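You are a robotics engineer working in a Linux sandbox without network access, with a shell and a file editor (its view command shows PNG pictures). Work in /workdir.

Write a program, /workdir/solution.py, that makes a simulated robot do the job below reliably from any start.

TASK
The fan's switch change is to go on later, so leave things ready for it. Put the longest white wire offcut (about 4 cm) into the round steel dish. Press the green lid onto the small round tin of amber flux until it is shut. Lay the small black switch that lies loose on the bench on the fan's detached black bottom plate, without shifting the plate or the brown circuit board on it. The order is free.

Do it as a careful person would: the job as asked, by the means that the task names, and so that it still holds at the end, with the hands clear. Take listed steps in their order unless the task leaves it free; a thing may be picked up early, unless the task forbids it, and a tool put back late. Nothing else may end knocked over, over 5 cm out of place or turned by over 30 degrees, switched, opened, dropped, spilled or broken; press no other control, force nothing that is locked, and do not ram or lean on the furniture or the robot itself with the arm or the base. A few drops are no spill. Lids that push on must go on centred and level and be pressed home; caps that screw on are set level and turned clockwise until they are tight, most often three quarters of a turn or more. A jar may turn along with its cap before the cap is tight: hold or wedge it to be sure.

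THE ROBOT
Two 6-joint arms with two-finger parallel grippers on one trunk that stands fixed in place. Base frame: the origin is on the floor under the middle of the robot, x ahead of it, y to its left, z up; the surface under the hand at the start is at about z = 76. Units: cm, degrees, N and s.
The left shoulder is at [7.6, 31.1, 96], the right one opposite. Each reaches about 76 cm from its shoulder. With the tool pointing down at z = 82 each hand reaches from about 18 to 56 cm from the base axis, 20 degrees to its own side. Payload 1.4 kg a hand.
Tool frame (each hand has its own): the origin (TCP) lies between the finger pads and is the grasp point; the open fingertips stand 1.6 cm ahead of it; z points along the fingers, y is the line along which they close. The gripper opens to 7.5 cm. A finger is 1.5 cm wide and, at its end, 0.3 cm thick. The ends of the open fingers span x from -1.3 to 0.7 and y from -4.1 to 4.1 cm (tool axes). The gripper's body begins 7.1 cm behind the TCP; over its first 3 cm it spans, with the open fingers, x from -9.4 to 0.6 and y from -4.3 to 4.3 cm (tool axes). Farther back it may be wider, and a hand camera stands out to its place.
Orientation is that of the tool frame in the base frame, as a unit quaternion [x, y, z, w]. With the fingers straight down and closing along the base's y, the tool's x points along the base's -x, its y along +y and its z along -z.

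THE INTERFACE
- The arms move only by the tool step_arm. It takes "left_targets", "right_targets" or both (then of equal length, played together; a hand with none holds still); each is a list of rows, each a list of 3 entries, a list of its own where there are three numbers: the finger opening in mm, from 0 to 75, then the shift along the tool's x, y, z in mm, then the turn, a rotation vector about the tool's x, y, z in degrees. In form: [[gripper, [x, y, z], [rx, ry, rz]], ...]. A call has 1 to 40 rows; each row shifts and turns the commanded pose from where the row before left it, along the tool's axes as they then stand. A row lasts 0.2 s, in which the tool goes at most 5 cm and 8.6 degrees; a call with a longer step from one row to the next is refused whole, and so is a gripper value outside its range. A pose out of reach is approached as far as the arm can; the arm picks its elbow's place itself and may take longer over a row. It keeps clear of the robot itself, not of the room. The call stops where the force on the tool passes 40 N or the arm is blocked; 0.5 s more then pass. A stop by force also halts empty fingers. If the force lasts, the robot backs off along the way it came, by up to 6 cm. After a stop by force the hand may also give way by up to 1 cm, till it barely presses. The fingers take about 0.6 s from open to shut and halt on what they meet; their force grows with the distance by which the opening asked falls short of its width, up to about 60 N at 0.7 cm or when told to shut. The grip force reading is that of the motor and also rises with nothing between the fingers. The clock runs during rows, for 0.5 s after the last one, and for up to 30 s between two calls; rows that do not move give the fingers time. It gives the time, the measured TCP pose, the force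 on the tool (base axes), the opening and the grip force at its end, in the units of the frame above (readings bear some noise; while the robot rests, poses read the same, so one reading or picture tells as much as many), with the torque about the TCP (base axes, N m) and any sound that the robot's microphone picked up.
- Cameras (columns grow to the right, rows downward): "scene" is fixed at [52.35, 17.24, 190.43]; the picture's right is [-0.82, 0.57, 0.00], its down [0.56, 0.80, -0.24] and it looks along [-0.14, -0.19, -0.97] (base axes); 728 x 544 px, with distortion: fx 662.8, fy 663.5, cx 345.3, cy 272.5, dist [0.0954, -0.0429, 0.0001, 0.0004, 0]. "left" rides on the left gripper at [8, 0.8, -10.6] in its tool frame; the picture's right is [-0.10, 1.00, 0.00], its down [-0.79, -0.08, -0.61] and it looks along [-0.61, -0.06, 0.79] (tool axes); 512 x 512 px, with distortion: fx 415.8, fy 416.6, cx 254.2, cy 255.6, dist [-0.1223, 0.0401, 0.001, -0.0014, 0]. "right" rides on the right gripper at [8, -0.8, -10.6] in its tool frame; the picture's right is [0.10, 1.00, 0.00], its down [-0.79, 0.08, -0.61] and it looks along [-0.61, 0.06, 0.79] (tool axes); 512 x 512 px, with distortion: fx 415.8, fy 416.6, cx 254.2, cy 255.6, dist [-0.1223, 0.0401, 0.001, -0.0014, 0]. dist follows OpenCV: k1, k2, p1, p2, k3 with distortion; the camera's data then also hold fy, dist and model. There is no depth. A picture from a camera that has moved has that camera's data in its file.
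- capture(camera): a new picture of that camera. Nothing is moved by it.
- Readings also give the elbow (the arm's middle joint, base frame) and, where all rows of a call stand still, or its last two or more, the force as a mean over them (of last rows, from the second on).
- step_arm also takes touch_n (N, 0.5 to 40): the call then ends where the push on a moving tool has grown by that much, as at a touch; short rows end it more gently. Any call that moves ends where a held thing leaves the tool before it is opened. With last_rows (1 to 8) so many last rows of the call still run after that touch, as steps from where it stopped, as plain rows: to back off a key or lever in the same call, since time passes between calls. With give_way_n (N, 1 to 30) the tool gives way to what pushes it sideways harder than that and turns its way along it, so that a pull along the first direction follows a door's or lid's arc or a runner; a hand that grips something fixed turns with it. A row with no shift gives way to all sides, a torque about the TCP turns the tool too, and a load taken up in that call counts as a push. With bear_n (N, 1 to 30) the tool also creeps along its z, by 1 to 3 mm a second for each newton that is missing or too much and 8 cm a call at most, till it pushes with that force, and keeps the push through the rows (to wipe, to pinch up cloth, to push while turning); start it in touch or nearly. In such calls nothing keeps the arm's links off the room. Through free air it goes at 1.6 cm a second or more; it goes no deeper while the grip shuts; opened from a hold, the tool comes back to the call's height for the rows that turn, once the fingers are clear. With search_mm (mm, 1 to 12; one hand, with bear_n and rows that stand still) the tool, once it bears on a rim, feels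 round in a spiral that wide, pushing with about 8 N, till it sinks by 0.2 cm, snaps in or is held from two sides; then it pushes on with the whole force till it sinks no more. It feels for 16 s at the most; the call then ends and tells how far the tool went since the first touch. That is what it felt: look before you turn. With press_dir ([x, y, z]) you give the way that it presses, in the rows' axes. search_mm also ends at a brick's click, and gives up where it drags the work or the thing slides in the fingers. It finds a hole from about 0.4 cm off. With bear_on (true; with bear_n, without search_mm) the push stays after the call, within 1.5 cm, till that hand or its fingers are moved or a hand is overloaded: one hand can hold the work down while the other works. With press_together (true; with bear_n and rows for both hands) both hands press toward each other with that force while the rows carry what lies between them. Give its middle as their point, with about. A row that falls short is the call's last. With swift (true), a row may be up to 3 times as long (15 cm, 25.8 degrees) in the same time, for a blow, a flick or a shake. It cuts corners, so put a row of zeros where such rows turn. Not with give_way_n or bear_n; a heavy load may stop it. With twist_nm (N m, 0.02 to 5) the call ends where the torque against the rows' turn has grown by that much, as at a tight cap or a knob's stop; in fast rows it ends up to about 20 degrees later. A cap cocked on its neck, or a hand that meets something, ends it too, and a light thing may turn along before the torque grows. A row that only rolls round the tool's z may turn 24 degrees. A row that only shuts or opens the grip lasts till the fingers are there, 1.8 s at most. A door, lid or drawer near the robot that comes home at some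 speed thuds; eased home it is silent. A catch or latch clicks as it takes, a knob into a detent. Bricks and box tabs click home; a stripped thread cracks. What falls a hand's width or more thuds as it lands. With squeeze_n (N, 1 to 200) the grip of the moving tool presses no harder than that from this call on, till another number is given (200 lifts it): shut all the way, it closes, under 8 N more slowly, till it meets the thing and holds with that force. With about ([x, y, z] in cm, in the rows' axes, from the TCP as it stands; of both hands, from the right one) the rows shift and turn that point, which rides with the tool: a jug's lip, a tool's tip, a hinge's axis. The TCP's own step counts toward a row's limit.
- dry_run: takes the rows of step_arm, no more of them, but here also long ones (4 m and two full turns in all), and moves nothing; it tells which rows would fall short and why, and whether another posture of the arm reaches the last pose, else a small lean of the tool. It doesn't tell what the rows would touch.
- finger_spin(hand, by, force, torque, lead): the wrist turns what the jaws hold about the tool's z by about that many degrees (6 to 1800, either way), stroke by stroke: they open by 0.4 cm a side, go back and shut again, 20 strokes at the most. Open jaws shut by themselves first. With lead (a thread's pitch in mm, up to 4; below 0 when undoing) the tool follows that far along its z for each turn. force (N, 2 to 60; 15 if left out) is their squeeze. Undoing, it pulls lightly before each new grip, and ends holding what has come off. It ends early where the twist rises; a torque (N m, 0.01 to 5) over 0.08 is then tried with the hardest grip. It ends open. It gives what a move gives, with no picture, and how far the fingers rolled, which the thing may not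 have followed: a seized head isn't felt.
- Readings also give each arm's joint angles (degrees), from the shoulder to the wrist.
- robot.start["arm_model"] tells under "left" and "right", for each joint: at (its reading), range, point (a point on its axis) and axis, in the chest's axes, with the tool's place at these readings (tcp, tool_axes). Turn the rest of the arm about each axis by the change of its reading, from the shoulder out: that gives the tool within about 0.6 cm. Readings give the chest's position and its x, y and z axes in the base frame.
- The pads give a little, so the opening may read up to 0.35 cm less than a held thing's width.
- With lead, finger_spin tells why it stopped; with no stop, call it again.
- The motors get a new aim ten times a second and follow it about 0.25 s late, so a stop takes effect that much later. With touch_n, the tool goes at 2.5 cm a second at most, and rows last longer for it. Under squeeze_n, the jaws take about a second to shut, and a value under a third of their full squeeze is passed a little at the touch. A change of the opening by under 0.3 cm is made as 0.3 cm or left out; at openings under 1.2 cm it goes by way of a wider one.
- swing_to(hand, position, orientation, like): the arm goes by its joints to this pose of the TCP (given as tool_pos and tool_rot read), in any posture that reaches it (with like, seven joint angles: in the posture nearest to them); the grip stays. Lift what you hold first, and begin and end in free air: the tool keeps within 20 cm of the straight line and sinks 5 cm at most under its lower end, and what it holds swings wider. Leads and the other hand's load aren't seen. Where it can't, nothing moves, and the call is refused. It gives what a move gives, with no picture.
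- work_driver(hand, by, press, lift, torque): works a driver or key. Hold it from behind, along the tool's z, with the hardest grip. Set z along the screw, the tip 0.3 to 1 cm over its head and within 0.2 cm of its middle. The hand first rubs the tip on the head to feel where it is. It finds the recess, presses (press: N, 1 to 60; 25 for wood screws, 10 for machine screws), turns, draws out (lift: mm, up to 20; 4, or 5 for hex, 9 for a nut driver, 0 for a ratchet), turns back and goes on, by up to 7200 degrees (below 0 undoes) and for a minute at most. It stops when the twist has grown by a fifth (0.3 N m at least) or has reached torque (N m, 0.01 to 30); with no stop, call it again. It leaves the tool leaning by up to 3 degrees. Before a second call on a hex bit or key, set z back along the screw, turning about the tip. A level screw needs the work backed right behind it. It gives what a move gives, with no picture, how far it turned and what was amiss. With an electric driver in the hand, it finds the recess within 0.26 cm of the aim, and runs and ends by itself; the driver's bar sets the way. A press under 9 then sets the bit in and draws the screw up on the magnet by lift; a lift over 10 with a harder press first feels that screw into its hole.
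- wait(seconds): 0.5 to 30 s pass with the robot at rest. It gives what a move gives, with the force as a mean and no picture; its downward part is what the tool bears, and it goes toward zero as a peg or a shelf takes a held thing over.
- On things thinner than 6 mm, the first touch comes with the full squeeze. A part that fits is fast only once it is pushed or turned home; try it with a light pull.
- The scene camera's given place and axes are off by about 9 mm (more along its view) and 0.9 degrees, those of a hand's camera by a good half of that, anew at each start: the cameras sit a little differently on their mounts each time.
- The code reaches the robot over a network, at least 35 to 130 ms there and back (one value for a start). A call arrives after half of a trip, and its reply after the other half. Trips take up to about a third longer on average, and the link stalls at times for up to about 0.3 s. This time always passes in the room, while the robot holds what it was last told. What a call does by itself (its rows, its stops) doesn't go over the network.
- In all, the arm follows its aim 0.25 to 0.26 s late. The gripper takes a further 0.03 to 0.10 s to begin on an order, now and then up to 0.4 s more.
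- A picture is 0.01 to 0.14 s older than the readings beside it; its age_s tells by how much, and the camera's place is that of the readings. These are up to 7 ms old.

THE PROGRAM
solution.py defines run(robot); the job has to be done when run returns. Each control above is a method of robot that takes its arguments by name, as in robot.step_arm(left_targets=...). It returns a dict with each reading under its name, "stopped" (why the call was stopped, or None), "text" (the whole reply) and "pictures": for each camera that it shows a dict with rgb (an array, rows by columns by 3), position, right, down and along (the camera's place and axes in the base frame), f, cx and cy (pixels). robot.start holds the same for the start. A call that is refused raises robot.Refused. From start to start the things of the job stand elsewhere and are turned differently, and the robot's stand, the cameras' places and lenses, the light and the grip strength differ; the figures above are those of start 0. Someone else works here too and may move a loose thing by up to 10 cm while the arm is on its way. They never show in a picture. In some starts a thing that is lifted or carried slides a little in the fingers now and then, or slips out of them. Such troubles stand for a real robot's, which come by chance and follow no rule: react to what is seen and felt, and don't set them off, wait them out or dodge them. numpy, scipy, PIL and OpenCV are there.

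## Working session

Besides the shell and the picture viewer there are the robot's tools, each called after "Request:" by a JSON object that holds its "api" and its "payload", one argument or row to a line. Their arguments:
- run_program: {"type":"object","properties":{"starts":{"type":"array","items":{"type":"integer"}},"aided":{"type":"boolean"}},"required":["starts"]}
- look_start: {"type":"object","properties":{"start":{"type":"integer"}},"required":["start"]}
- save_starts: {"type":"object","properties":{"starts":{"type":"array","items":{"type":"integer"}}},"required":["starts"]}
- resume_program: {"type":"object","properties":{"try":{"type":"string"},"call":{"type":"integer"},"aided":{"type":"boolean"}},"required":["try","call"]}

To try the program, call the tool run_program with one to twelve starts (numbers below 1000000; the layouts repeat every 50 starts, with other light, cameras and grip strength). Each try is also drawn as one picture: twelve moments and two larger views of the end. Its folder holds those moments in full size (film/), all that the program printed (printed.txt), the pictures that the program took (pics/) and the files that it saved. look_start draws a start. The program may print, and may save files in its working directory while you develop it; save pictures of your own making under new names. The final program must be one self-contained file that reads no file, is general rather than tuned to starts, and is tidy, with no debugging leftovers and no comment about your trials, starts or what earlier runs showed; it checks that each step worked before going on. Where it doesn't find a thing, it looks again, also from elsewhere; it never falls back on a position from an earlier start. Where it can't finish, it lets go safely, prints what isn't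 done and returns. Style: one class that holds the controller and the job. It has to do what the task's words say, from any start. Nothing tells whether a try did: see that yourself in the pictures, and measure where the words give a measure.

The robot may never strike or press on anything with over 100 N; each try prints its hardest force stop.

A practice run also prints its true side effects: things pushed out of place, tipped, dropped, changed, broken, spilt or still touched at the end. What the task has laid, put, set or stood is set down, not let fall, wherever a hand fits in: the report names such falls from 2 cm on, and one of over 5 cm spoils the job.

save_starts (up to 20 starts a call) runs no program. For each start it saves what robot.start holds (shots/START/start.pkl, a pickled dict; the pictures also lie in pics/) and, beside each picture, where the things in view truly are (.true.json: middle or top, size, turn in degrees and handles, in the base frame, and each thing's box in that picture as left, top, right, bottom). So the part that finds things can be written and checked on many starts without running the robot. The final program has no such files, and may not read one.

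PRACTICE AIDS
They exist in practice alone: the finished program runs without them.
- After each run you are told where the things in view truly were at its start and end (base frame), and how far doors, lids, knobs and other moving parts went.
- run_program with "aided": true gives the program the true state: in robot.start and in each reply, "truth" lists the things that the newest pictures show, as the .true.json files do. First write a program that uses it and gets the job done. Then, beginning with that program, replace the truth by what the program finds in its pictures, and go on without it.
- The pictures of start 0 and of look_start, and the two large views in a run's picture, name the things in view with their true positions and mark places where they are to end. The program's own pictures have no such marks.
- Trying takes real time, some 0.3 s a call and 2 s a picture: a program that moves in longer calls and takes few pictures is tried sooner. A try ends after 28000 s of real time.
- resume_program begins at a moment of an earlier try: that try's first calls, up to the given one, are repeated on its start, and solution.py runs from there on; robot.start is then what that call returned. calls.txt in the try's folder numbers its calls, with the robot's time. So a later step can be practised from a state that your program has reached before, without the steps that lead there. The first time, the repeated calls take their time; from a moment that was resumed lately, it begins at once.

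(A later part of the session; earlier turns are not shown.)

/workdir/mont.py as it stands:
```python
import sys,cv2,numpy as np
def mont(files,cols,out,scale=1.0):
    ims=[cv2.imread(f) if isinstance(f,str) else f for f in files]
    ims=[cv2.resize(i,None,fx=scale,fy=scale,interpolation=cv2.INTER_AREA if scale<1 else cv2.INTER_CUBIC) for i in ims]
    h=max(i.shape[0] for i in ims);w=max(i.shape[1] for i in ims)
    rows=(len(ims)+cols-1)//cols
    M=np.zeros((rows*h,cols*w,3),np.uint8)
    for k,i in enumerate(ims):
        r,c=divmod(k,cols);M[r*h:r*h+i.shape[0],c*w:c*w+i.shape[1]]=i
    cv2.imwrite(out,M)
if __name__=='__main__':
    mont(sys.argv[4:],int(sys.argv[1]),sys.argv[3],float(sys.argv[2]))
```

```bash
cd /workdir && cat src/head.py src/geo.py src/vis1.py src/vis3.py
```

```text
"""Leave the bench ready for the fan's switch change.

The longest white wire offcut goes into the steel dish, the loose switch onto the fan's bottom plate, and the
green lid is pressed onto the flux tin. The scene camera tells roughly where things are; a hand's own camera
and the touch of the bench bring the fingers onto them. Units are cm, degrees and N, in the base frame.
"""
from itertools import product
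from types import SimpleNamespace

import cv2
import numpy as np
from scipy.spatial.transform import Rotation


# Geometry

def unit(v):
    v = np.asarray(v, float)
    return v / np.linalg.norm(v, axis=-1, keepdims=True)


def turn(rotvec):
    return Rotation.from_rotvec(rotvec).as_matrix()


def turn_between(start, end):
    """Rotation vector (base axes) that takes one orientation to another."""
    return Rotation.from_matrix(end @ np.swapaxes(start, -1, -2)).as_rotvec()


def tool_axes(yaw, pitch=0.0, lean=0.0):
    """Fingers down with the camera behind them, pitched toward the heading `yaw` and leaning to its left."""
    angles = np.stack(np.broadcast_arrays(yaw, np.negative(pitch), lean), axis=-1)
    return Rotation.from_euler("ZYX", angles, degrees=True).as_matrix() * [-1.0, 1.0, -1.0]


def wrap(degrees):
    return (degrees + 180.0) % 360.0 - 180.0


def heading(v):
    return float(np.degrees(np.arctan2(v[1], v[0])))


def along(degrees):
    return np.array([np.cos(np.radians(degrees)), np.sin(np.radians(degrees)), 0.0])


def polyline(corners, spacing):
    """Points spread over a polyline, and the line's direction at each."""
    points, tangents = [], []
    corners = np.asarray(corners, float)
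    for a, b in zip(corners[:-1], corners[1:]):
        n = max(1, int(round(np.linalg.norm(b - a) / spacing)))
        points.append(a + np.outer((np.arange(n) + 0.5) / n, b - a))
        tangents.append(np.tile(unit(b - a), (n, 1)))
    return np.vstack(points), np.vstack(tangents)


# Pictures, and outlines in them

def make_view(picture):
    """A picture with its lens and pose. `hidden` marks pixels that show the robot."""
    axes = np.column_stack([picture["right"], picture["down"], picture["along"]])
    rgb = np.asarray(picture["rgb"], np.float32)
    lens = np.array([[picture["f"], 0, picture["cx"]], [0, picture.get("fy", picture["f"]), picture["cy"]], [0, 0, 1]])
    return SimpleNamespace(rgb=rgb, grey=rgb.mean(axis=2), lens=lens,
                           dist=np.array(picture.get("dist", [0] * 5), float),
                           place=np.array(picture["position"], float),
                           axes=Rotation.from_matrix(axes).as_matrix(),
                           hidden=np.zeros(rgb.shape[:2], np.float32))


def project(view, points):
    q = (np.asarray(points, float) - view.place) @ view.axes
    depth = np.maximum(q[..., 2], 1e-3)
    x, y = np.clip(q[..., 0] / depth, -2, 2), np.clip(q[..., 1] / depth, -2, 2)
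    k1, k2, p1, p2, k3 = view.dist
    r2 = np.minimum(x * x + y * y, 1.2)
    gain = 1 + r2 * (k1 + r2 * (k2 + r2 * k3))
    u = x * gain + 2 * p1 * x * y + p2 * (r2 + 2 * x * x)
    v = y * gain + 2 * p2 * x * y + p1 * (r2 + 2 * y * y)
    return np.stack([u, v], axis=-1) * np.diag(view.lens)[:2] + view.lens[:2, 2]


def sample(image, pixels, outside=None):
    pixels = np.asarray(pixels, np.float32)
    grid = pixels if pixels.ndim == 3 else pixels.reshape(1, -1, 2)
    border = cv2.BORDER_REPLICATE if outside is None else cv2.BORDER_CONSTANT
    values = cv2.remap(image, grid, None, cv2.INTER_LINEAR, borderMode=border, borderValue=outside or 0)
    return values.reshape(pixels.shape[:-1] + image.shape[2:])


def in_sight(view, pixels):
    return sample(view.hidden, pixels, outside=1.0) < 0.01


def edge_pixels(view, points, tangents):
    """Pixels of an outline, and its normals in the picture (to the right of its course)."""
    pixels = project(view, points)
    course = unit(project(view, points + 0.01 * tangents) - pixels + 1e-12)
    return pixels, np.stack([-course[..., 1], course[..., 0]], axis=-1)


def edge_strength(image, pixels, normals, gap=1.5):
    return sample(image, pixels + gap * normals) - sample(image, pixels - gap * normals)


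def fit_outline(view, image, outline, guess, leeway, reaches, least, ridge=False):
    """Fit a model's outline to the steps (or bright lines) of an image.

    `outline(x)` gives pixels and normals that point to the brighter side; `leeway` is how far
    each parameter may stray from `guess`. Gives the parameters, and for each outline point
    whether it is in sight and whether an edge of at least `least` was found on it.
    """
    guess = np.asarray(guess, float)
    x = guess.copy()
    for reach in reaches:
        pixels, normals = outline(x)
        steps = np.arange(-reach, reach + 0.01, 0.5)
        probes = pixels[:, None] + steps[None, :, None] * normals[:, None]
        side = normals[:, None]
        if ridge:
            response = sample(image, probes) - 0.5 * (sample(image, probes + 2.5 * side)
                                                      + sample(image, probes - 2.5 * side))
        else:
            response = edge_strength(image, probes, side, 1.0)
        best = np.argmax(response * (1 - 0.4 * (steps / reach) ** 2), axis=1).clip(1, len(steps) - 2)
        before, peak, after = (response[np.arange(len(best)), best + k] for k in (-1, 0, 1))
        shift = steps[best] + np.clip(0.25 * (after - before) / np.maximum(2 * peak - before - after, 1e-6), -0.5, 0.5)
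        found = pixels + shift[:, None] * normals
        seen = in_sight(view, found)
        used = seen & (peak > least)
        if used.sum() < 8:
            return x, seen, np.zeros_like(seen)
        scale = max(0.6, reach / 5)
        for _ in range(4):
            def misfit(p):
                return ((outline(p)[0] - found) * normals).sum(axis=1)
            error = misfit(x)
            slopes = np.column_stack([(misfit(x + 1e-3 * d) - error) * 1e3 for d in np.diag(leeway)])
            weighted = slopes.T * (used / (scale ** 2 + error ** 2))
            step = np.linalg.solve(weighted @ slopes + np.eye(len(x)), weighted @ error + (x - guess) / leeway)
            x = x - leeway * step
    return x, seen, used & (np.abs(misfit(x)) < 1.2)


# The hand cameras, the lid and the rim of the tin

def moved_view(view, shift, rotvec=(0.0, 0.0, 0.0)):
    return SimpleNamespace(**{**vars(view), "place": view.place + shift, "axes": turn(rotvec) @ view.axes})


def log_grey(view, blur=0.8):
    return cv2.GaussianBlur(np.log(view.grey + 10), (0, 0), blur)


def fit_camera_mount(view, opening):
    """Correct a hand camera's pose (given in tool axes) by the fingers that it sees."""
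    points, tangents = polyline(FINGER + [0, opening / 2, 0], 0.2)
    points, tangents = np.vstack([points, points * MIRROR]), np.vstack([-tangents, tangents * MIRROR])
    image = log_grey(view)
    span = np.arange(-1.8, 1.81, 0.2)
    shifts = np.stack(np.meshgrid(span, span, span), axis=-1).reshape(-1, 3)
    pixels, normals = edge_pixels(view, points[None, ::2] - shifts[:, None], tangents[None, ::2])
    shift = shifts[np.clip(edge_strength(image, pixels, normals, 4), -0.3, 0.3).mean(axis=1).argmax()]
    x, _, on_edge = fit_outline(view, image, lambda p: edge_pixels(moved_view(view, p[:3], p[3:]), points, tangents),
                                np.r_[shift, 0, 0, 0], np.repeat([0.5, 0.006], 3), (8, 4, 2), 0.04)
    return moved_view(view, x[:3], x[3:]), on_edge.mean()


def hide(view, outline, border):
    pixels = outline.round().astype(np.int32)
    cv2.fillPoly(view.hidden, [pixels], 1.0)
    cv2.polylines(view.hidden, [pixels], True, 1.0, border)


def hide_gripper(view, position, axes, opening):
    outline = np.vstack([FINGER[0] + [-2.5, 0, -3], FINGER, FINGER[-1] + [0.1, 1.1, -1.5]]) + [0, opening / 2, 0]
    body = np.array([[0.7, -9, -5.5], [0.7, 0, -5.5], [0.7, 9, -5.5], [0.7, 9, -7.5], [0.7, -9, -7.5], [0.7, -9, -5.5]])
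    for shape in (outline, outline * MIRROR, body):
        hide(view, project(view, position + polyline(shape, 0.1)[0] @ axes.T), 5)
    view.hidden[int(0.85 * len(view.hidden)):] = 1.0


def circle(x, radius, height=0.0, count=96):
    """A circle round x[:3], tilted by x[3:5], and its direction (clockwise from above)."""
    angles = np.linspace(0, 2 * np.pi, count, endpoint=False)
    radial = np.column_stack([np.cos(angles), np.sin(angles), np.zeros(count)])
    axes = turn([x[3], x[4], 0.0])
    return x[:3] + (radius * radial + height * UP) @ axes.T, np.cross(radial, UP) @ axes.T


def normal_of(x):
    return turn([x[3], x[4], 0.0]) @ UP


def greenness(rgb):
    return (rgb[..., 1] - 0.5 * (rgb[..., 0] + rgb[..., 2])) / (rgb.sum(axis=-1) + 40)


def lid_outline(view, x):
    """The lid's silhouette: at each bearing, the outermost of its profile's circles."""
    rings = [edge_pixels(view, *circle(x, radius, height)) for radius, height in LID_PROFILE]
    pixels, inward = np.array([ring[0] for ring in rings]), rings[1][1]
    outermost = (pixels * inward).sum(axis=2).argmin(axis=0)
    return pixels[outermost, np.arange(len(inward))], inward


def fit_lid(view, guess, leeway=(1.0, 1.0, 1.0, 0.08, 0.08)):
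    """The lid's pose (middle of its lower edge, two tilts), and the share of its outline found."""
    image = greenness(cv2.GaussianBlur(view.rgb, (0, 0), 0.8))
    x, _, on_edge = fit_outline(view, image, lambda p: lid_outline(view, p), guess, np.array(leeway),
                                (16, 10, 5, 3, 2), 0.012)
    return x, on_edge.mean()


def fit_rim(view, guess, leeway, reaches):
    """The pose of the tin's bright rim, and the share of it found."""
    image = np.log(cv2.GaussianBlur(view.rgb[..., 1] + 2 * view.rgb[..., 2], (0, 0), 0.8) + 60)
    x, _, on_edge = fit_outline(view, image, lambda p: edge_pixels(view, *circle(p, RIM_RADIUS)), guess,
                                np.array(leeway), reaches, 0.06, ridge=True)
    return x, on_edge.mean()


# Spotting things from close by, within `half` of where they were last seen

def spot_wire(view, near, half):
    if near.tracked or near.certain:
        best = match_wire(view, near.position, half, near.yaw + (np.arange(-9, 10, 3) if near.tracked else HALF_TURN))
        return best if best.score > 0.55 else None
    return next((seen for seen in find_wire(view, near.position, half + WIRE_LENGTH / 2) if seen.score > 0.3), None)


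def spot_switch(view, near, half):
    if near.tracked:
        best = match_switch(view, near.position, half, near.yaw + np.arange(-15, 16, 5))
        return best if best.score > 0.28 else None
    places = [] if near.certain else [seen.position for seen in find_switch(view, near.position, half)[:3]]
    best = max([match_switch(view, place, 2.0) for place in places]
               + [match_switch(view, near.position, half if near.certain else 2.0)], key=lambda seen: seen.score)
    return best if best.score > 0.38 else None


def spot_lid(view, near, half):
    places = [near.position] + [seen.position for seen in find_lid(view, near.position, half + 3.0)[:2]]
    x, found = max((fit_lid(view, np.r_[place, 0, 0]) for place in places), key=lambda fit: fit[1])
    return sighting(x, 0.0, found, x[2], x[3:]) if found > 0.6 else None


def spot_tin(view, near, half):
    places = [near.position] + [seen.position for seen in find_tin(view, near.position, half)[:2]]
    fits = [fit_rim(view, np.r_[place + RIM_HEIGHT * UP, near.tilt[:2]], (1.0, 1.0, 0.6, 0.01, 0.01), (12, 8, 4, 2))
            for place in places]
    x, found = max(fits, key=lambda fit: fit[1])
    return sighting(x, 0.0, found, x[2] - RIM_HEIGHT, x[3:]) if found > 0.3 else None


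def spot_dish(view, near, half):
    return next((seen for seen in find_dish(view, near.position, half) if seen.score > 0.36), None)


def spot_plate(view, near, half):
    seen = match_housing(view, near, half)
    return seen if seen.score > 0.45 else None


def kind(find, spot, area, radius, height, norm=2, care=1.0, hollow=0.0, opening=3.0, width=0.0):
    """How a thing is found from afar and spotted from close by, the room that it takes, and how it is held.

    Its outline lies at `radius` by that `norm` (4 for a rounded square); `care` is how much brushing it counts.
    """
    return SimpleNamespace(**locals())


KINDS = {"plate": kind(find_plate, spot_plate, FAR_AREA, 10.2, 5.0, norm=4, care=2.5),
         "dish": kind(find_dish, spot_dish, FAR_AREA, 7.5, DISH_HEIGHT, hollow=5.5),
         "lid": kind(find_lid, spot_lid, NEAR_AREA, 2.9, 0.8, opening=7.5, width=5.8),
         "tin": kind(find_tin, spot_tin, NEAR_AREA, 2.7, RIM_HEIGHT, opening=6.0),
         "wire": kind(find_wire, spot_wire, NEAR_AREA, 2.0, 0.4, opening=2.0, width=0.4),
         "switch": kind(find_switch, spot_switch, NEAR_AREA, 1.8, 1.5, opening=3.2, width=1.2)}
```

```bash
cd /workdir && cat src/vis2.py src/devtail.py build.sh inj.py tr.sh
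```

```text
# Finding things in a picture laid flat

def plan_view(view, centre, half, cell, height):
    """The picture laid flat on the level `height` over the bench; rows run along x, columns along y."""
    xs, ys = (c + np.arange(-h, h + cell / 2, cell) for c, h in zip(centre[:2], np.broadcast_to(half, 2)))
    grid = np.stack(np.meshgrid(xs, ys, [BENCH_Z + height], indexing="ij"), axis=-1)[:, :, 0]
    pixels = project(view, grid)
    return SimpleNamespace(rgb=sample(view.rgb, pixels), seen=in_sight(view, pixels), grid=grid, cell=cell)


def stencil(plan, reach):
    span = np.arange(-round(reach / plan.cell), round(reach / plan.cell) + 1) * plan.cell
    return np.meshgrid(span, span, indexing="ij")


def mean_over(plan, image, shape, least=0.4):
    """The mean of the seen part of an image under a shape, at every place; NaN where too little is seen."""
    kernel, seen = (shape / shape.sum()).astype(np.float32), plan.seen.astype(np.float32)
    share = cv2.filter2D(seen, -1, kernel, borderType=cv2.BORDER_CONSTANT)
    total = cv2.filter2D(image.astype(np.float32) * seen, -1, kernel, borderType=cv2.BORDER_CONSTANT)
    return np.where(share > least, total / np.maximum(share, least), np.nan)


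def disc_and_surround(plan, image, radius, ring):
    """The mean over a disc, and the highest mean among eight sectors of a ring round it."""
    u, v = stencil(plan, ring[1])
    distance, sector = np.hypot(u, v), np.floor(np.arctan2(v, u) / (np.pi / 4)) % 8
    around = [mean_over(plan, image, (distance > ring[0]) & (distance < ring[1]) & (sector == k)) for k in range(8)]
    return mean_over(plan, image, distance < radius), np.fmax.reduce(around)


def edge_field(plan, faint, blur=0.8, sharp=False):
    """Each cell's edge direction as a doubled angle, so that it doesn't matter which side is brighter.

    With `sharp`, soft shadows and reflections are left out.
    """
    image = cv2.GaussianBlur(np.log(plan.rgb + 10), (0, 0), blur)
    if sharp:
        image -= cv2.GaussianBlur(image, (0, 0), 4 * blur)
    gx, gy = cv2.Sobel(image, cv2.CV_32F, 0, 1) / 8, cv2.Sobel(image, cv2.CV_32F, 1, 0) / 8
    weight = plan.seen / ((gx * gx + gy * gy).mean(axis=2) + faint ** 2)
    return [(part.mean(axis=2) * weight).astype(np.float32) for part in (gx * gx - gy * gy, 2 * gx * gy)]


def outline_score(plan, field, points, normals):
    """At every place: how well the edges follow an outline laid there (1 at best)."""
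    cells = np.round(points[:, :2] / plan.cell).astype(int)
    pad, doubled = np.abs(cells).max(), 2 * np.arctan2(normals[:, 1], normals[:, 0])
    score = 0.0
    for part, weights in zip(field, (np.cos(doubled), np.sin(doubled))):
        kernel = np.zeros((2 * pad + 1, 2 * pad + 1), np.float32)
        np.add.at(kernel, tuple((cells + pad).T), weights / len(points))
        score = score + cv2.filter2D(part, -1, kernel, borderType=cv2.BORDER_CONSTANT)
    return score


def peaks(plan, score, least, apart=3.0, count=5):
    """The best places of a score map, best first."""
    score, found = np.nan_to_num(score, nan=-9.0), []
    while len(found) < count and score.max() > least:
        place = plan.grid[np.unravel_index(score.argmax(), score.shape)]
        found.append(sighting(place, score=score.max()))
        score[np.linalg.norm(plan.grid - place, axis=-1) < apart] = -9.0
    return found


def sighting(position, yaw=0.0, score=0.0, foot=BENCH_Z, tilt=(0.0, 0.0)):
    """Where a thing stands (z is that of its foot), its heading, how well it was seen and how it seems tilted.

    It is `certain` to be there where the scene camera saw it arrive, and `tracked` once a hand camera has seen it.
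    """
    return SimpleNamespace(position=np.array([position[0], position[1], foot]), yaw=float(yaw), score=float(score),
                           tilt=np.array([tilt[0], tilt[1], 0.0]), certain=False, tracked=False)


def find_lid(view, centre, half):
    plan = plan_view(view, centre, half, 0.2, 0.6)
    red, green, blue = np.log(plan.rgb + 15).transpose(2, 0, 1)
    hue = np.minimum(green - red, 3 * (green - blue)).clip(-0.1, 0.35)
    inside, around = disc_and_surround(plan, hue, 2.7, (3.3, 4.3))
    return peaks(plan, inside - around, 0.08)


def find_tin(view, centre, half):
    """Round, amber things of the tin's size; glare can wash the amber out."""
    plan = plan_view(view, centre, np.add(half, 3.0), 0.2, RIM_HEIGHT)
    red, green, blue = np.log(plan.rgb + 15).transpose(2, 0, 1)
    amber = np.minimum(red - blue, 2 * (green - blue)).clip(0.0, 0.6)
    inside, around = disc_and_surround(plan, amber, 2.4, (2.9, 3.9))
    warm = disc_and_surround(plan, red - green, 2.4, (2.9, 3.9))[0] > 0.0
    rim = circle(np.zeros(5), RIM_RADIUS)[0]
    return peaks(plan, warm * (outline_score(plan, edge_field(plan, 0.08), rim, rim) + 0.5 * (inside - around)), 0.4)


def find_wire(view, centre, half):
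    """Straight pale bars of the offcut's length and thickness; its thin tail is left out.

    A bar has to end at both ends, unlike a narrow strip of pale ground.
    """
    plan = plan_view(view, centre, half, 0.08, WIRE_RADIUS)
    image = cv2.GaussianBlur(np.log(plan.rgb[..., 1:].mean(axis=2) + 15), (0, 0), 0.8)
    image = cv2.morphologyEx(image, cv2.MORPH_OPEN, np.ones((3, 3), np.uint8))
    ridge = cv2.morphologyEx(image, cv2.MORPH_TOPHAT, cv2.getStructuringElement(cv2.MORPH_ELLIPSE, (13, 13)))
    crest = cv2.dilate(ridge, np.ones((15, 15), np.uint8))
    bars = (ridge > 0.48 * crest) & (ridge > 0.08) & plan.seen
    _, labels, stats, _ = cv2.connectedComponentsWithStats(bars.astype(np.uint8))
    found = []
    for label in np.flatnonzero(np.abs(stats[:, cv2.CC_STAT_AREA] * plan.cell ** 2 - 1.7) < 1.0):
        bar = labels == label
        points = plan.grid[bar][:, :2]
        middle, (spread, directions) = points.mean(axis=0), np.linalg.eigh(np.cov(points.T))
        width, length = np.sqrt(12 * spread)
        if abs(length - WIRE_LENGTH) < 0.7 and 0.25 < width < 0.7:
            beyond = np.outer(length / 2 + np.arange(0.0, 1.3, plan.cell), directions[:, 1])
            cells = (middle + np.array([beyond, -beyond]) - plan.grid[0, 0, :2]) / plan.cell
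            ends = np.median(image[bar]) - sample(image, cells[..., ::-1]).min(axis=1)
            score = ridge[bar].mean() * np.clip(ends.min() / 0.1, 0.2, 1.0)
            found.append(sighting(middle, heading(directions[:, 1]), score))
    return sorted(found, key=lambda seen: -seen.score)


def find_switch(view, centre, half):
    """Small things that stand out from the bare bench all round them."""
    plan = plan_view(view, centre, np.add(half, 3.0), 0.15, 0.6)
    grey = cv2.GaussianBlur(plan.rgb.mean(axis=2), (0, 0), 0.7)
    usual = np.median(grey[plan.seen]) if plan.seen.any() else 0
    ground = cv2.medianBlur(np.where(plan.seen, grey, usual).astype(np.uint8), 27)
    contrast = np.abs(np.log((grey + 10) / (ground + 10.0)))
    inside, around = disc_and_surround(plan, (contrast - 0.15).clip(0, 0.5), 1.4, (2.0, 3.0))
    within = (np.abs(plan.grid[..., :2] - centre[:2]) <= half).all(axis=-1)
    return peaks(plan, np.where(within, inside.clip(0, 0.12) + 0.1 * inside - 4 * around, 0), 0.01, count=8)


def find_changes(view, earlier, centre, half):
    """Small patches in which two pictures of a fixed camera differ."""
    plan, before = (plan_view(picture, centre, half, 0.2, 1.0) for picture in (view, earlier))
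    change = cv2.GaussianBlur(np.log((plan.rgb + 25) / (before.rgb + 25)), (0, 0), 0.8)
    change = np.abs(change - cv2.GaussianBlur(change, (0, 0), 8)).max(axis=2)
    disc = np.hypot(*stencil(plan, 1.6)) < 1.6
    return peaks(plan, mean_over(plan, (change - 0.06).clip(0, 0.2), disc), 0.008, apart=4.0, count=8)


def placed(points, x):
    """Points of a model that stands at x[:3] and heads x[3] degrees."""
    return x[:3] + np.asarray(points, float) @ turn(np.radians(x[3]) * UP).T


def shape_outline(view, parts, place, yaw):
    """The edges of convex parts as this camera sees them on the level of `place`, and their normals."""
    lines = []
    for part in parts:
        corners = placed(part, np.r_[place, yaw])
        flat = view.place + (corners - view.place) * ((place[2] - view.place[2]) / (corners[:, 2:] - view.place[2]))
        hull = cv2.convexHull((flat - place)[:, :2].astype(np.float32))[:, 0]
        lines.append(polyline(np.vstack([hull, hull[:1]]), 0.08))
    points, tangents = (np.vstack(part) for part in zip(*lines))
    return points, tangents[:, ::-1] * [1, -1]


def match_shape(view, parts, middle, half, yaws):
    """Place and heading of a small thing whose middle lies within `half` of this one, seen from close by."""
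    plan = plan_view(view, middle, half + 2.0, 0.045, middle[2] - BENCH_Z)
    field = edge_field(plan, 0.02, 1.0, sharp=True)
    within = np.linalg.norm(plan.grid - middle, axis=-1) < half
    found = [sighting(middle)]
    for yaw in yaws:
        score = within * outline_score(plan, field, *shape_outline(view, parts, middle, yaw))
        found += [sighting(seen.position, yaw, seen.score) for seen in peaks(plan, score, 0.0, count=1)]
    return max(found, key=lambda seen: seen.score)


def match_wire(view, foot, half, yaws=HALF_TURN):
    return match_shape(view, [WIRE_SHAPE], foot + WIRE_RADIUS * UP, half, yaws)


def match_switch(view, foot, half, yaws=FULL_TURN):
    """The best match among the ways in which the switch can rest."""
    found = []
    for roll, dip, weight in SWITCH_RESTS:
        axes = Rotation.from_euler("xy", [roll, dip], degrees=True)
        body, cover, flange, button = (axes.apply(part) for part in SWITCH_PARTS)
        tops = [part[np.argsort(-part[:, 2])[:4]] for part in (body if roll else cover, flange)]
        found.append(match_shape(view, [body, button] + tops, foot + SWITCH_MIDDLE * UP, half, yaws))
        found[-1].score *= weight
    return max(found, key=lambda seen: seen.score)


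def find_dish(view, centre, half):
    """Round rims of the dish's size."""
    plan = plan_view(view, centre, np.add(half, DISH_RADIUS), 0.2, DISH_HEIGHT)
    rim = circle(np.zeros(5), DISH_RADIUS)[0]
    return peaks(plan, outline_score(plan, edge_field(plan, 0.04), rim, rim), 0.3, apart=8.0)


def find_plate(view, centre, half):
    """The black plate by its outline; the brown board on it tells which way round it lies."""
    plan = plan_view(view, centre, np.add(half, 11.0), 0.3, PLATE_OUTLINE[0, 2])
    field, (points, tangents) = edge_field(plan, 0.12), polyline(PLATE_OUTLINE, 0.3)
    found = []
    for yaw in range(-180, 180, 3):
        pose = np.array([0, 0, 0, yaw])
        score = outline_score(plan, field, placed(points, pose), placed(np.cross(tangents, UP), pose))
        for seen in peaks(plan, score, 0.35, count=1):
            marks = [sample(view.rgb, project(view, placed(polyline(line, 0.2)[0], np.r_[seen.position, yaw])))
                     for line in (BOARD_LINE, HOUSING_LINE)]
            brown, black = (np.median(np.log((rgb[:, 0] + 10) / (rgb[:, 1] + 10))) for rgb in marks)
            found.append(sighting(seen.position, yaw, seen.score + np.clip(brown - black, -0.15, 0.15)))
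    return sorted(found, key=lambda seen: -seen.score)[:1]


def match_housing(view, plate, half):
    """The plate's pose from close by, by its housing's corner and vents; their size tells how far off they are."""
    middle = np.array([-6.0, 5.4, CLEAR_PATCH[2]])
    lines = [polyline(HOUSING_CORNER, 0.15)] + [polyline(vent, 0.07) for vent in VENTS]
    points, tangents = (np.vstack(part) for part in zip(*lines))
    found = [sighting(plate.position, plate.yaw)]
    for rise in np.arange(-1.5, 2.1, 0.25):
        plan = plan_view(view, placed(middle, np.r_[plate.position, plate.yaw]), half + 3.0, 0.07, middle[2] + rise)
        field = edge_field(plan, 0.05, 0.8)
        for yaw in plate.yaw + np.arange(-12, 13, 3):
            pose = np.array([0, 0, 0, yaw])
            score = outline_score(plan, field, placed(points - middle, pose), placed(np.cross(tangents, UP), pose))
            for seen in peaks(plan, score, 0.0, count=1):
                found.append(sighting(seen.position - placed(middle, pose), yaw, seen.score, BENCH_Z + rise))
    return max(found, key=lambda seen: seen.score)


import pickle, traceback, functools, time
np.set_printoptions(precision=2, suppress=True, linewidth=250)
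class _Rec:
    def __init__(s, robot):
        s.r = robot; s.start = robot.start; s.Refused = robot.Refused; s.log = [('start', {}, dict(robot.start))]; s.truth = {}; s.t = 0; s.npic = 0
        s.f = open('trace.txt', 'w')
    def p(s, *a): print('%6.1f #%d' % (s.t, len(s.log) - 1), *a, file=s.f, flush=True)
    def __getattr__(s, name):
        def call(**k):
            try: r = getattr(s.r, name)(**k)
            except s.Refused as e:
                s.p('REFUSED', name, e); raise
            s.log.append((name, k, dict(r))); s.t = r.get('time_s', s.t)
            for t in r.get('truth') or []:
                o = s.truth.get(t['name'])
                if o and t['name'] in ('fan bottom plate', 'fan control board', 'screw dish') and (o['centre'] != t['centre'] or o['yaw'] != t['yaw']): s.p('   MOVED', t['name'], t['centre'], t['yaw'], t['tilt'])
                s.truth[t['name']] = t
            extra = [l for l in r['text'].split('\n') if name == 'step_arm' and not l.startswith(('left_', 'right_', 'time', 'chest', 'left j', 'right j'))]
            if extra: s.p('   !!', extra)
            return r
        return call
_N = {'wire': 'white wire offcut', 'lid': 'flux tin lid', 'tin': 'flux tin', 'switch': 'new power switch', 'dish': 'screw dish', 'plate': 'fan bottom plate'}
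def _fmt(x):
    if isinstance(x, SimpleNamespace) and hasattr(x, 'score'): return '%s y%.0f s%.2f%s' % (x.position, x.yaw, x.score, ' t%s' % np.degrees(x.tilt[:2]) if x.tilt.any() else '')
    if isinstance(x, SimpleNamespace): return 'view'
    if isinstance(x, np.ndarray) and x.shape == (3, 3): return '<%.0f,%.0f,%.0f>' % (yaw_of(x), pitch_of(x), np.degrees(np.arcsin(x[2, 1])))
    if isinstance(x, np.ndarray) and x.size > 9 or callable(x): return '..'
    if isinstance(x, tuple): return ' '.join(_fmt(v) for v in x)
    if isinstance(x, float): return '%.2f' % x
    return str(x)
def run(robot):
    R = _Rec(robot); notes = []; t0 = time.time()
    def wrap_(n, f):
        @functools.wraps(f)
        def g(self, *a, **k):
            try: r = f(self, *a, **k)
            except Exception as e:
                if not getattr(e, 'told', 0):
                    e.told = 1; R.p('XX', n, repr(e)); notes.append('%d:%s' % (len(R.log) - 1, str(e)[:45]))
                raise
            h = a[0] if a and isinstance(a[0], str) and a[0] in SIDES else None; x = ''
            if h: x = 'tip %s lag %.2f w %.2f F %.1f' % (self.pose(h)[0], (self.pose(h)[0] - self.aim[h][0])[2], self.width(h), self.force(h)[2])
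            if n == 'sight' and _N[a[0]] in R.truth: t = R.truth[_N[a[0]]]; x += ' TRUE %s y%s t%s' % (t['centre'], t['yaw'], t['tilt'])
            if n in ('lid_over_rim', 'release', 'lower', 'press_lid') and 'flux tin lid' in R.truth and 'flux tin' in R.truth and gap(np.array(R.truth['flux tin lid']['centre']), np.array(R.truth['flux tin']['centre'])) < 4:
                x += ' TRUE lid-tin %s t%s' % (np.subtract(R.truth['flux tin lid']['centre'], R.truth['flux tin']['centre']), R.truth['flux tin lid']['tilt'])
            if n == 'lid_over_rim': x += ' askew %.1f' % np.degrees(np.linalg.norm(np.cross(normal_of(r[0]), turn(self.things['tin'].tilt) @ UP)))
            if n == 'survey': x = '; '.join('%s %s' % (k_, _fmt(v)) for k_, v in self.things.items())
            if n == 'relay': notes.append('relay')
            R.p(n, *[_fmt(v) for v in a], '->', _fmt(r), x)
            return r
        return g
    for n in ['survey', 'sight', 'choose', 'lower', 'pick', 'release', 'lid_over_rim', 'press_lid', 'seat_lid', 'confirm', 'search', 'relay', 'drag', 'carry', 'set_down', 'stow_wire', 'lay_switch', 'shut_tin', 'tidy_up']:
        if hasattr(Job, n): setattr(Job, n, wrap_(n, getattr(Job, n)))
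    def spy(n):
        f = globals()[n]
        def g(*a):
            r = f(*a)
            if len(a) == 3 and a[1][2] > 77: R.p('  ', n, _fmt(r))
            return r
        globals()[n] = g
    spy('match_wire'); spy('match_switch')
    try: Job(R).run()
    except Exception: traceback.print_exc(file=R.f); print('CRASH', traceback.format_exc()[-300:])
    finally:
        print(notes, 't', R.t, 'calls', len(R.log), 'real %.0f' % (time.time() - t0)); R.f.close(); pickle.dump(R.log, open('log.pkl', 'wb'))
#!/bin/bash
cd /workdir; cat src/{head,const,geo,vis1,vis2,vis3,arm,job}.py > solution.py
[ "$1" = dev ] && cat src/devtail.py >> solution.py
[ -n "$2" ] && cat $2 >> solution.py
python3 -c "import solution"

# dev only: lets each thing go once during its first carry, to exercise the recovery
SHARE = @F@
_dropped, _bring, _command = set(), Job.bring, Job.command
def _faulty(self, hand, poses, **k):
    if not getattr(self, '_bringing', 0) or len(poses) < 5 or self.load.name in _dropped: return _command(self, hand, poses, **k)
    name = self.load.name; _dropped.add(name)
    _command(self, hand, poses[:int(SHARE * len(poses))])
    self.grip(hand, min(7.5, self.width(hand) + 1.5))
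    self.nudge(hand, 3 * UP); self.grip(hand, 0.0)
    raise Setback('INJECTED drop of ' + name)
def _b(self, *a):
    self._bringing = 1
    try: return _bring(self, *a)
    finally: self._bringing = 0
Job.command = _faulty; Job.bring = _b
#!/bin/bash
# tr.sh RUN from to [regex]
awk -v a=$2 -v b=$3 '{split($2,x,"#"); if (x[2]>=a && x[2]<=b) print}' runs/$1/trace.txt | grep -E "${4:-.}" | grep -v tidy_up | sed -E 's/^ *[0-9.]+ //; s/ -> None//; s/  +/ /g; s/\[ /[/g; s/ \]/]/g; s/\.\. \.\. //; /^#[0-9]+ choose/s/ tip.*//' | cut -c1-${5:-220}
```

```bash
cd /workdir && cat t47.py; python3 t47.py 2>&1 | tail -30; ls runs | awk -F_ '{print $1}' | uniq -c | tr '\n' ' '
```

```text
import glob,re,pickle,numpy as np,sys
np.set_printoptions(precision=2,suppress=True,linewidth=200)
def vec(s): return np.array([float(x) for x in s.split()])
rows=[]; offs=[]
for run in sorted(glob.glob('runs/0*')):
    if int(run[5:8])<15: continue
    try: L=open(run+'/trace.txt').read().split('\n')
    except: continue
    sink=None; name=None; low=None; surv={}; first=set()
    for l in L:
        if ' survey ' in l:
            surv={m[0]:vec(m[1]) for m in re.findall(r'(\w+) \[([^\]]*)\] y',l)}; first=set(['any'])
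        m=re.search(r'sight (\w+) view 7.00 -> \[([^\]]*)\]',l)
        if m and 'any' in first and m[1] in surv:
            first=set(); d=(vec(m[2])-surv[m[1]])[:2]; offs.append((np.hypot(*d),run,m[1],d))
        m=re.search(r'lower (\w+) \[([^\]]*)\] ([\d.]+) -> True tip \[([^\]]*)\] lag (\S+)',l)
        if m: low=(vec(m[2]),vec(m[4]))
        m=re.search(r' pick (\w+) (\w+)',l)
        if m and 'XX' not in l and low is not None: name=m[2]; sink=low[1][2]-76; ppos=low[1]; view=None
        m=re.search(r' carry (\w+) \[([^\]]*)\] <([^>]*)> -> None tip \[([^\]]*)\]',l)
        if m and view is None: view=(vec(m[2]),vec(m[4]),m[3])
        m=re.search(r' set_down (\w+) \[([^\]]*)\]',l)
        if m and 'XX' not in l and name in('wire','switch') and low[1][0]>48 and view:
            g=80.0 if name=='switch' else 77.5
            rows.append((name,sink,low[1][2]-g,view[1][2]-view[0][2],low[1][0],view[2],run))
for name in('wire','switch'):
    R=[r for r in rows if r[0]==name]; A=np.array([r[1:5] for r in R])
    print(name,len(A),'pick sink',np.percentile(A[:,0],[0,10,50,90,100]),'goal sink',np.percentile(A[:,1],[0,10,50,90,100]),'diff',np.percentile(A[:,1]-A[:,0],[0,10,50,90,100]),'lag at view',np.percentile(A[:,2],[0,10,50,90,100]),'corr',np.corrcoef(A[:,0],A[:,1])[0,1].round(2))
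    for r in sorted(R,key=lambda r:-(r[2]-r[3]))[:5]: print('  ',np.array(r[1:5]),r[5:])
offs.sort(key=lambda o:-o[0]); print(len(offs),np.percentile([o[0] for o in offs],[10,50,90,97]))
for o in offs[:12]: print(round(o[0],1),o[1:])
wire 61 pick sink [-0.08  0.02  0.13  0.39  1.38] goal sink [-0.35  0.04  0.41  0.79  1.25] diff [-1.43 -0.11  0.26  0.49  1.19] lag at view [-1.25 -0.69  0.19  0.38  0.6 ] corr 0.14
   [ 1.36  1.21 -1.25 52.67] ('-1,12,-0', 'runs/020_start32')
   [ 0.26  0.76 -0.71 59.61] ('-9,28,0', 'runs/036_start19')
   [ 0.19  0.79 -0.65 59.6 ] ('-9,28,0', 'runs/024_start19')
   [ 0.2   0.88 -0.44 54.81] ('-11,20,0', 'runs/016_start30')
   [ 0.28  0.55 -0.71 59.52] ('-9,24,-0', 'runs/027_start69')
switch 62 pick sink [-0.4   0.03  0.31  0.89  1.6 ] goal sink [-0.48 -0.06  0.57  1.41  2.21] diff [-0.35 -0.1   0.29  0.61  0.77] lag at view [-1.03  0.07  0.38  0.51  0.63] corr 0.91
   [ 1.6   2.21  0.4  61.3 ] ('29,40,-0', 'runs/029_start42')
   [ 0.63  0.88 -0.89 56.19] ('25,28,0', 'runs/019_start30')
   [ 0.32  0.61 -1.03 55.43] ('24,28,0', 'runs/023_start50')
   [ 1.58  2.15  0.56 61.21] ('28,40,0', 'runs/036_start42')
   [ 1.4   2.17  0.6  61.31] ('29,40,-0', 'runs/036_start92')
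155 [0.67 1.83 3.49 5.74]
15.5 ('runs/024_start23', 'wire', array([-0.19, 15.49]))
6.9 ('runs/023_start157', 'lid', array([-2.74, -6.34]))
5.9 ('runs/036_start92', 'switch', array([1.99, 5.56]))
5.8 ('runs/036_start92', 'switch', array([1.93, 5.51]))
5.8 ('runs/036_start92', 'switch', array([2.02, 5.42]))
5.7 ('runs/036_start92', 'switch', array([1.9 , 5.38]))
5.1 ('runs/023_start112', 'lid', array([2.03, 4.63]))
4.9 ('runs/023_start157', 'wire', array([-0.73, -4.82]))
4.8 ('runs/023_start112', 'switch', array([2.38, 4.12]))
4.2 ('runs/020_start30', 'lid', array([-1.43, -4.  ]))
3.9 ('runs/021_start80', 'lid', array([-1.58, -3.61]))
3.7 ('runs/021_start59', 'lid', array([-1.97, -3.15]))
      1 003       1 004       1 005       1 006       4 007       1 008       8 009       6 010       1 011       1 012       8 013       8 014       4 015       8 016       4 017       8 018       4 019       4 020       8 021       1 022      10 023       4 024       1 025       1 026       8 027      10 028       1 029       6 036 
```

```bash
cd /workdir && ./tr.sh 036_start92 0 400 'lower|sight|XX|pick|release' 200 | head -90
```

```text
#6 sight wire view 7.00 -> [45.41 13.59 76.] y-161 s0.79 TRUE [45.3, 13.6, 76.2] y21.0 t0
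#8 sight wire view 2.50 -> [45.41 13.86 76.] y-161 s0.92 TRUE [45.3, 13.6, 76.2] y21.0 t0
#10 sight wire view 2.50 -> [45.37 13.81 76.] y-161 s0.92 TRUE [45.3, 13.6, 76.2] y21.0 t0
#12 sight wire view 2.50 -> [45.37 13.77 76.] y-161 s0.90 TRUE [45.3, 13.6, 76.2] y21.0 t0
#22 lower left [45.37 13.77 76.] 1.50 -> True tip [45.34 13.8 76.03] lag 1.23 w 2.03 F 4.9
#22 sight wire view 2.50 -> [45.46 13.77 76.] y-161 s0.90 TRUE [45.3, 13.6, 76.2] y21.0 t0
#26 pick left wire .. tip [44.92 13.97 78.32] lag -0.75 w 0.34 F -2.3
#28 sight dish view 5.00 -> [59.92 27.21 76.] y0 s0.62 TRUE [60.0, 27.0, 78.1] y-90.0 t0
#40 lower left [58.92 27.27 77.5] 1.50 -> True tip [58.98 27.31 77.82] lag 1.28 w 0.34 F 5.0
#43 release left tip [58.23 27.31 80.11] lag -0.94 w 1.74 F -3.9
#51 sight switch view 7.00 -> [49.22 4.87 76.] y-20 s0.44 TRUE [46.9, 1.1, 76.7] y-17.0 t16
#53 sight switch view 2.50 -> [48.32 2.85 76.] y-10 s0.38 TRUE [46.9, 1.1, 76.7] y-17.0 t16
#55 sight switch view 2.50 -> [48.09 2.49 76.] y-20 s0.41 TRUE [46.9, 1.1, 76.7] y-17.0 t16
#57 sight switch view 2.50 -> [47.91 2.44 76.] y-25 s0.41 TRUE [46.9, 1.1, 76.7] y-17.0 t16
#65 lower right [47.91 2.44 76.] 1.50 -> True tip [47.98 2.46 77.53] lag 1.13 w 3.17 F 3.5
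#65 sight switch view 2.50 -> [46.11 3.12 76.] y-25 s0.32 TRUE [46.9, 1.1, 76.7] y-17.0 t16
#68 sight switch view 2.50 -> [47.46 3.21 76.] y-15 s0.37 TRUE [46.9, 1.1, 76.7] y-17.0 t16
#70 sight switch view 2.50 -> [46.2 3.16 76.] y-25 s0.34 TRUE [46.9, 1.1, 76.7] y-17.0 t16
#70 XX pick Setback("the switch isn't where the grip was planned for")
#76 sight lid view 7.00 -> [39.23 -5.46 75.98] y0 s0.99 t[0.33 0.18] TRUE [39.0, -5.2, 76.4] y30.0 t0
#78 sight lid view 2.50 -> [39.31 -5.2 76.08] y0 s1.00 t[0.69 0.44] TRUE [39.0, -5.2, 76.4] y30.0 t0
#80 sight lid view 2.50 -> [39.22 -5.26 76.05] y0 s1.00 t[0.36 0.19] TRUE [39.0, -5.2, 76.4] y30.0 t0
#82 sight lid view 2.50 -> [39.18 -5.33 76.08] y0 s0.99 t[0.77 0.45] TRUE [39.0, -5.2, 76.4] y30.0 t0
#93 lower left [39.18 -5.33 76.08] 1.50 -> True tip [39.21 -5.36 76.32] lag 1.32 w 7.49 F 4.5
#93 sight lid view 2.50 -> [39.18 -5.33 75.92] y0 s1.00 t[0.79 0.44] TRUE [39.0, -5.2, 76.4] y30.0 t0
#97 pick left lid .. tip [38.85 -4.98 78.35] lag -1.02 w 5.88 F -2.3
#99 sight tin view 5.00 -> [40.47 23.51 75.69] y0 s0.76 t[0.84 0.46] TRUE [40.2, 23.4, 76.9] y-98.0 t0
#119 lower left [40.34 23.42 77.85] 1.20 -> True tip [40.42 23.38 77.67] lag 0.96 w 5.88 F 5.5 TRUE lid-tin [0.1 0. 1.2] t2
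#122 release left tip [39.73 23.52 80.55] lag -0.66 w 7.28 F -3.0 TRUE lid-tin [0.1 0.1 1.1] t6
#123 sight lid view 2.50 -> [40.42 23.39 77.31] y0 s0.98 t[-4.4 5.15] TRUE [40.3, 23.5, 78.0] y66.0 t6
#134 lower left [40.71 23.33 78.16] 1.50 -> True tip [40.66 23.37 78.35] lag 1.00 w 0.00 F 5.2 TRUE lid-tin [0.1 0. 1.1] t7
#150 sight switch view 7.00 -> [49.19 5.01 76.] y-15 s0.42 TRUE [46.9, 1.1, 76.7] y-17.0 t16
#152 sight switch view 2.50 -> [48.47 2.94 76.] y-20 s0.39 TRUE [46.9, 1.1, 76.7] y-17.0 t16
#154 sight switch view 2.50 -> [48.06 2.71 76.] y-20 s0.41 TRUE [46.9, 1.1, 76.7] y-17.0 t16
#156 sight switch view 2.50 -> [48.02 2.58 76.] y-20 s0.36 TRUE [46.9, 1.1, 76.7] y-17.0 t16
#165 lower right [48.02 2.58 76.] 1.50 -> True tip [48.01 2.63 77.56] lag 1.41 w 3.17 F 5.3 TRUE lid-tin [0. 0. 0.7] t0
#165 sight switch view 2.50 -> [46.22 3.07 76.] y-20 s0.37 TRUE [46.9, 1.1, 76.7] y-17.0 t16
#168 sight switch view 2.50 -> [47.66 3.25 76.] y-15 s0.41 TRUE [46.9, 1.1, 76.7] y-17.0 t16
#170 sight switch view 2.50 -> [46.08 3.16 76.] y-10 s0.33 TRUE [46.9, 1.1, 76.7] y-17.0 t16
#170 XX pick Setback("the switch isn't where the grip was planned for")
#176 sight switch view 7.00 -> [49.13 4.96 76.] y-20 s0.44 TRUE [46.9, 1.1, 76.7] y-17.0 t16
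#178 sight switch view 2.50 -> [48.36 3.97 76.] y-15 s0.47 TRUE [46.9, 1.1, 76.7] y-17.0 t16
#180 sight switch view 2.50 -> [48.36 3.93 76.] y-15 s0.42 TRUE [46.9, 1.1, 76.7] y-17.0 t16
#194 lower right [48.36 3.93 77.5] 2.00 -> True tip [48.44 4.03 77.37] lag 1.67 w 0.00 F 5.7 TRUE lid-tin [0. 0. 0.7] t0
#200 sight switch view 5.00 -> [48.86 3.55 76.] y-10 s0.55 TRUE [46.7, 0.2, 76.7] y-9.0 t16
#205 sight switch view 7.00 -> [49.4 4.14 76.] y-10 s0.39 TRUE [46.7, 0.2, 76.7] y-9.0 t16
#207 sight switch view 2.50 -> [48.37 2.16 76.] y-10 s0.38 TRUE [46.7, 0.2, 76.7] y-9.0 t16
#209 sight switch view 2.50 -> [47.65 1.94 76.] y-15 s0.37 TRUE [46.7, 0.2, 76.7] y-9.0 t16
#211 sight switch view 2.50 -> [47.83 1.76 76.] y-15 s0.39 TRUE [46.7, 0.2, 76.7] y-9.0 t16
#221 lower right [47.83 1.76 76.] 1.50 -> True tip [47.89 1.88 77.6] lag 1.70 w 3.12 F 5.9 TRUE lid-tin [0. 0. 0.7] t0
#221 sight switch view 2.50 -> [45.89 2.12 76.] y-10 s0.36 TRUE [46.7, 0.2, 76.7] y-9.0 t16
#224 sight switch view 2.50 -> [47.42 2.43 76.] y-10 s0.44 TRUE [46.7, 0.2, 76.7] y-9.0 t16
#226 sight switch view 2.50 -> [47.06 1.94 76.] y-10 s0.39 TRUE [46.7, 0.2, 76.7] y-9.0 t16
#226 XX pick Setback("the switch isn't where the grip was planned for")
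#232 sight switch view 7.00 -> [48.95 4.08 76.] y-5 s0.41 TRUE [46.7, 0.2, 76.7] y-9.0 t16
#234 sight switch view 2.50 -> [48.36 2.23 76.] y-10 s0.47 TRUE [46.7, 0.2, 76.7] y-9.0 t16
#236 sight switch view 2.50 -> [48.5 1.87 76.] y-10 s0.44 TRUE [46.7, 0.2, 76.7] y-9.0 t16
#238 sight switch view 2.50 -> [48.36 1.78 76.] y-10 s0.39 TRUE [46.7, 0.2, 76.7] y-9.0 t16
#246 lower right [48.36 1.78 76.] 1.50 -> True tip [48.33 1.76 77.39] lag 0.99 w 3.30 F 4.5 TRUE lid-tin [0. 0. 0.7] t0
#246 sight switch view 2.50 -> [47.06 1.87 76.] y-10 s0.51 TRUE [46.7, 0.2, 76.7] y-9.0 t16
#249 sight switch view 2.50 -> [47.37 2.37 76.] y-10 s0.56 TRUE [46.7, 0.2, 76.7] y-9.0 t16
#251 sight switch view 2.50 -> [47.15 1.92 76.] y-10 s0.49 TRUE [46.7, 0.2, 76.7] y-9.0 t16
#264 lower right [47.15 1.92 77.08] 1.50 -> True tip [47.15 1.91 77.4] lag 1.17 w 3.30 F 3.8 TRUE lid-tin [0. 0. 0.7] t0
#264 sight switch view 2.50 -> [47.1 1.92 76.] y-10 s0.55 TRUE [46.7, 0.2, 76.7] y-9.0 t16
#268 pick right switch .. tip [46.77 1.5 79.48] lag -0.98 w 1.33 F -2.0
#271 sight plate view 5.00 -> [66.04 -4.7 77.5] y24 s0.66 TRUE [65.4, -6.4, 78.7] y-68.0 t0
#282 lower right [60.97 -1.92 81.5] 1.50 -> True tip [61.31 -1.86 82.17] lag 1.73 w 1.33 F 4.5 TRUE lid-tin [0. 0. 0.7] t0
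#285 release right tip [60.58 -2.31 83.41] lag -1.53 w 2.73 F -2.5 TRUE lid-tin [0. 0. 0.7] t0
```

```bash
cd /workdir && cat dev.py | head -80; ls runs/036_start92 runs/036_start92/pics | head -40
```

```text
import pickle,json,glob,sys
for f in ['head','const','geo','vis1']+[x for x in ['vis2','vis3','arm','job'] if glob.glob(f'src/{x}.py')]: exec(compile(open(f'/workdir/src/{f}.py').read(),f,'exec'))
from mont import mont
np.set_printoptions(precision=2,suppress=True,linewidth=200)
def tool(r,h):return np.array(r[h+'_tool_pos']),Rotation.from_quat(r[h+'_tool_rot']).as_matrix()
def mount(d,h):
    v=make_view(d['pictures'][h]);p,R=tool(d,h);v.place=R.T@(v.place-p);v.axes=R.T@v.axes
    return fit_camera_mount(v,d[h+'_gripper_width'])
def hview(pic,r,h,m):
    v=make_view(pic);p,R=tool(r,h);v.place=p+R@m.place;v.axes=R@m.axes;hide_gripper(v,p,R,r[h+'_gripper_width']);return v
def views(run):
    log=pickle.load(open(f'runs/{run}/log.pkl','rb'));d=log[0][2];M={h:mount(d,h)[0] for h in ['left','right']};last=dict(d)
    for n,k,r in log:
        last.update(r)
        if n=='capture' and k['camera']!='scene':
            h=k['camera'];v=hview(r['pictures'][h],last,h,M[h]);v.T={t['name']:t for t in r.get('truth',[])};v.p,v.R=tool(last,h);v.h=h;v.w=last[h+'_gripper_width'];v.q=np.array(last[h+'_joint angles']);yield v
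def draw(v,*pts,s=2):
    im=v.rgb[...,::-1].copy();im[v.hidden>0]*=[1.5,1,1];im=cv2.resize(im.clip(0,255).astype(np.uint8),None,fx=s,fy=s,interpolation=cv2.INTER_CUBIC)
    for P in pts:
        for u in np.reshape(P,(-1,2)):cv2.circle(im,(int((u[0]+.5)*s),int((u[1]+.5)*s)),1,(0,0,255),-1)
    return im
import re,functools
@functools.lru_cache(3)
def load(run):
    log=pickle.load(open(f'runs/{run}/log.pkl','rb'));return log,{h:mount(log[0][2],h)[0] for h in ['left','right']}
def call_view(run,i):
    log,M=load(run);last={};T={}
    for n,k,r in log[:i+1]:
        last.update(r);T.update({t['name']:t for t in r.get('truth') or []})
    h=k['camera'];v=hview(r['pictures'][h],last,h,M[h]);v.T=T;v.p,v.R=tool(last,h);v.tip=v.p+v.R@TIP;v.h=h;v.w=last[h+'_gripper_width'];return v
def calls(run,pat):
    return [(int(re.search(r'#(\d+)',l).group(1)),l) for l in open(f'runs/{run}/trace.txt') if re.search(pat,l)]
def runs(pat):return sorted(p.split('/')[1] for p in glob.glob(f'runs/{pat}/trace.txt'))
runs/036_start92:
calls.txt
film
film.png
log.pkl
pics
printed.txt
solution.py
trace.txt

runs/036_start92/pics:
000_left.json
000_left.png
000_right.json
000_right.png
000_scene.json
000_scene.png
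004_scene.json
004_scene.png
008_left.json
008_left.png
010_left.json
010_left.png
012_left.json
012_left.png
015_left.json
015_left.png
033_left.json
033_left.png
053_left.json
053_left.png
057_scene.json
057_scene.png
061_right.json
061_right.png
064_right.json
064_right.png
066_right.json
066_right.png
068_right.json
```

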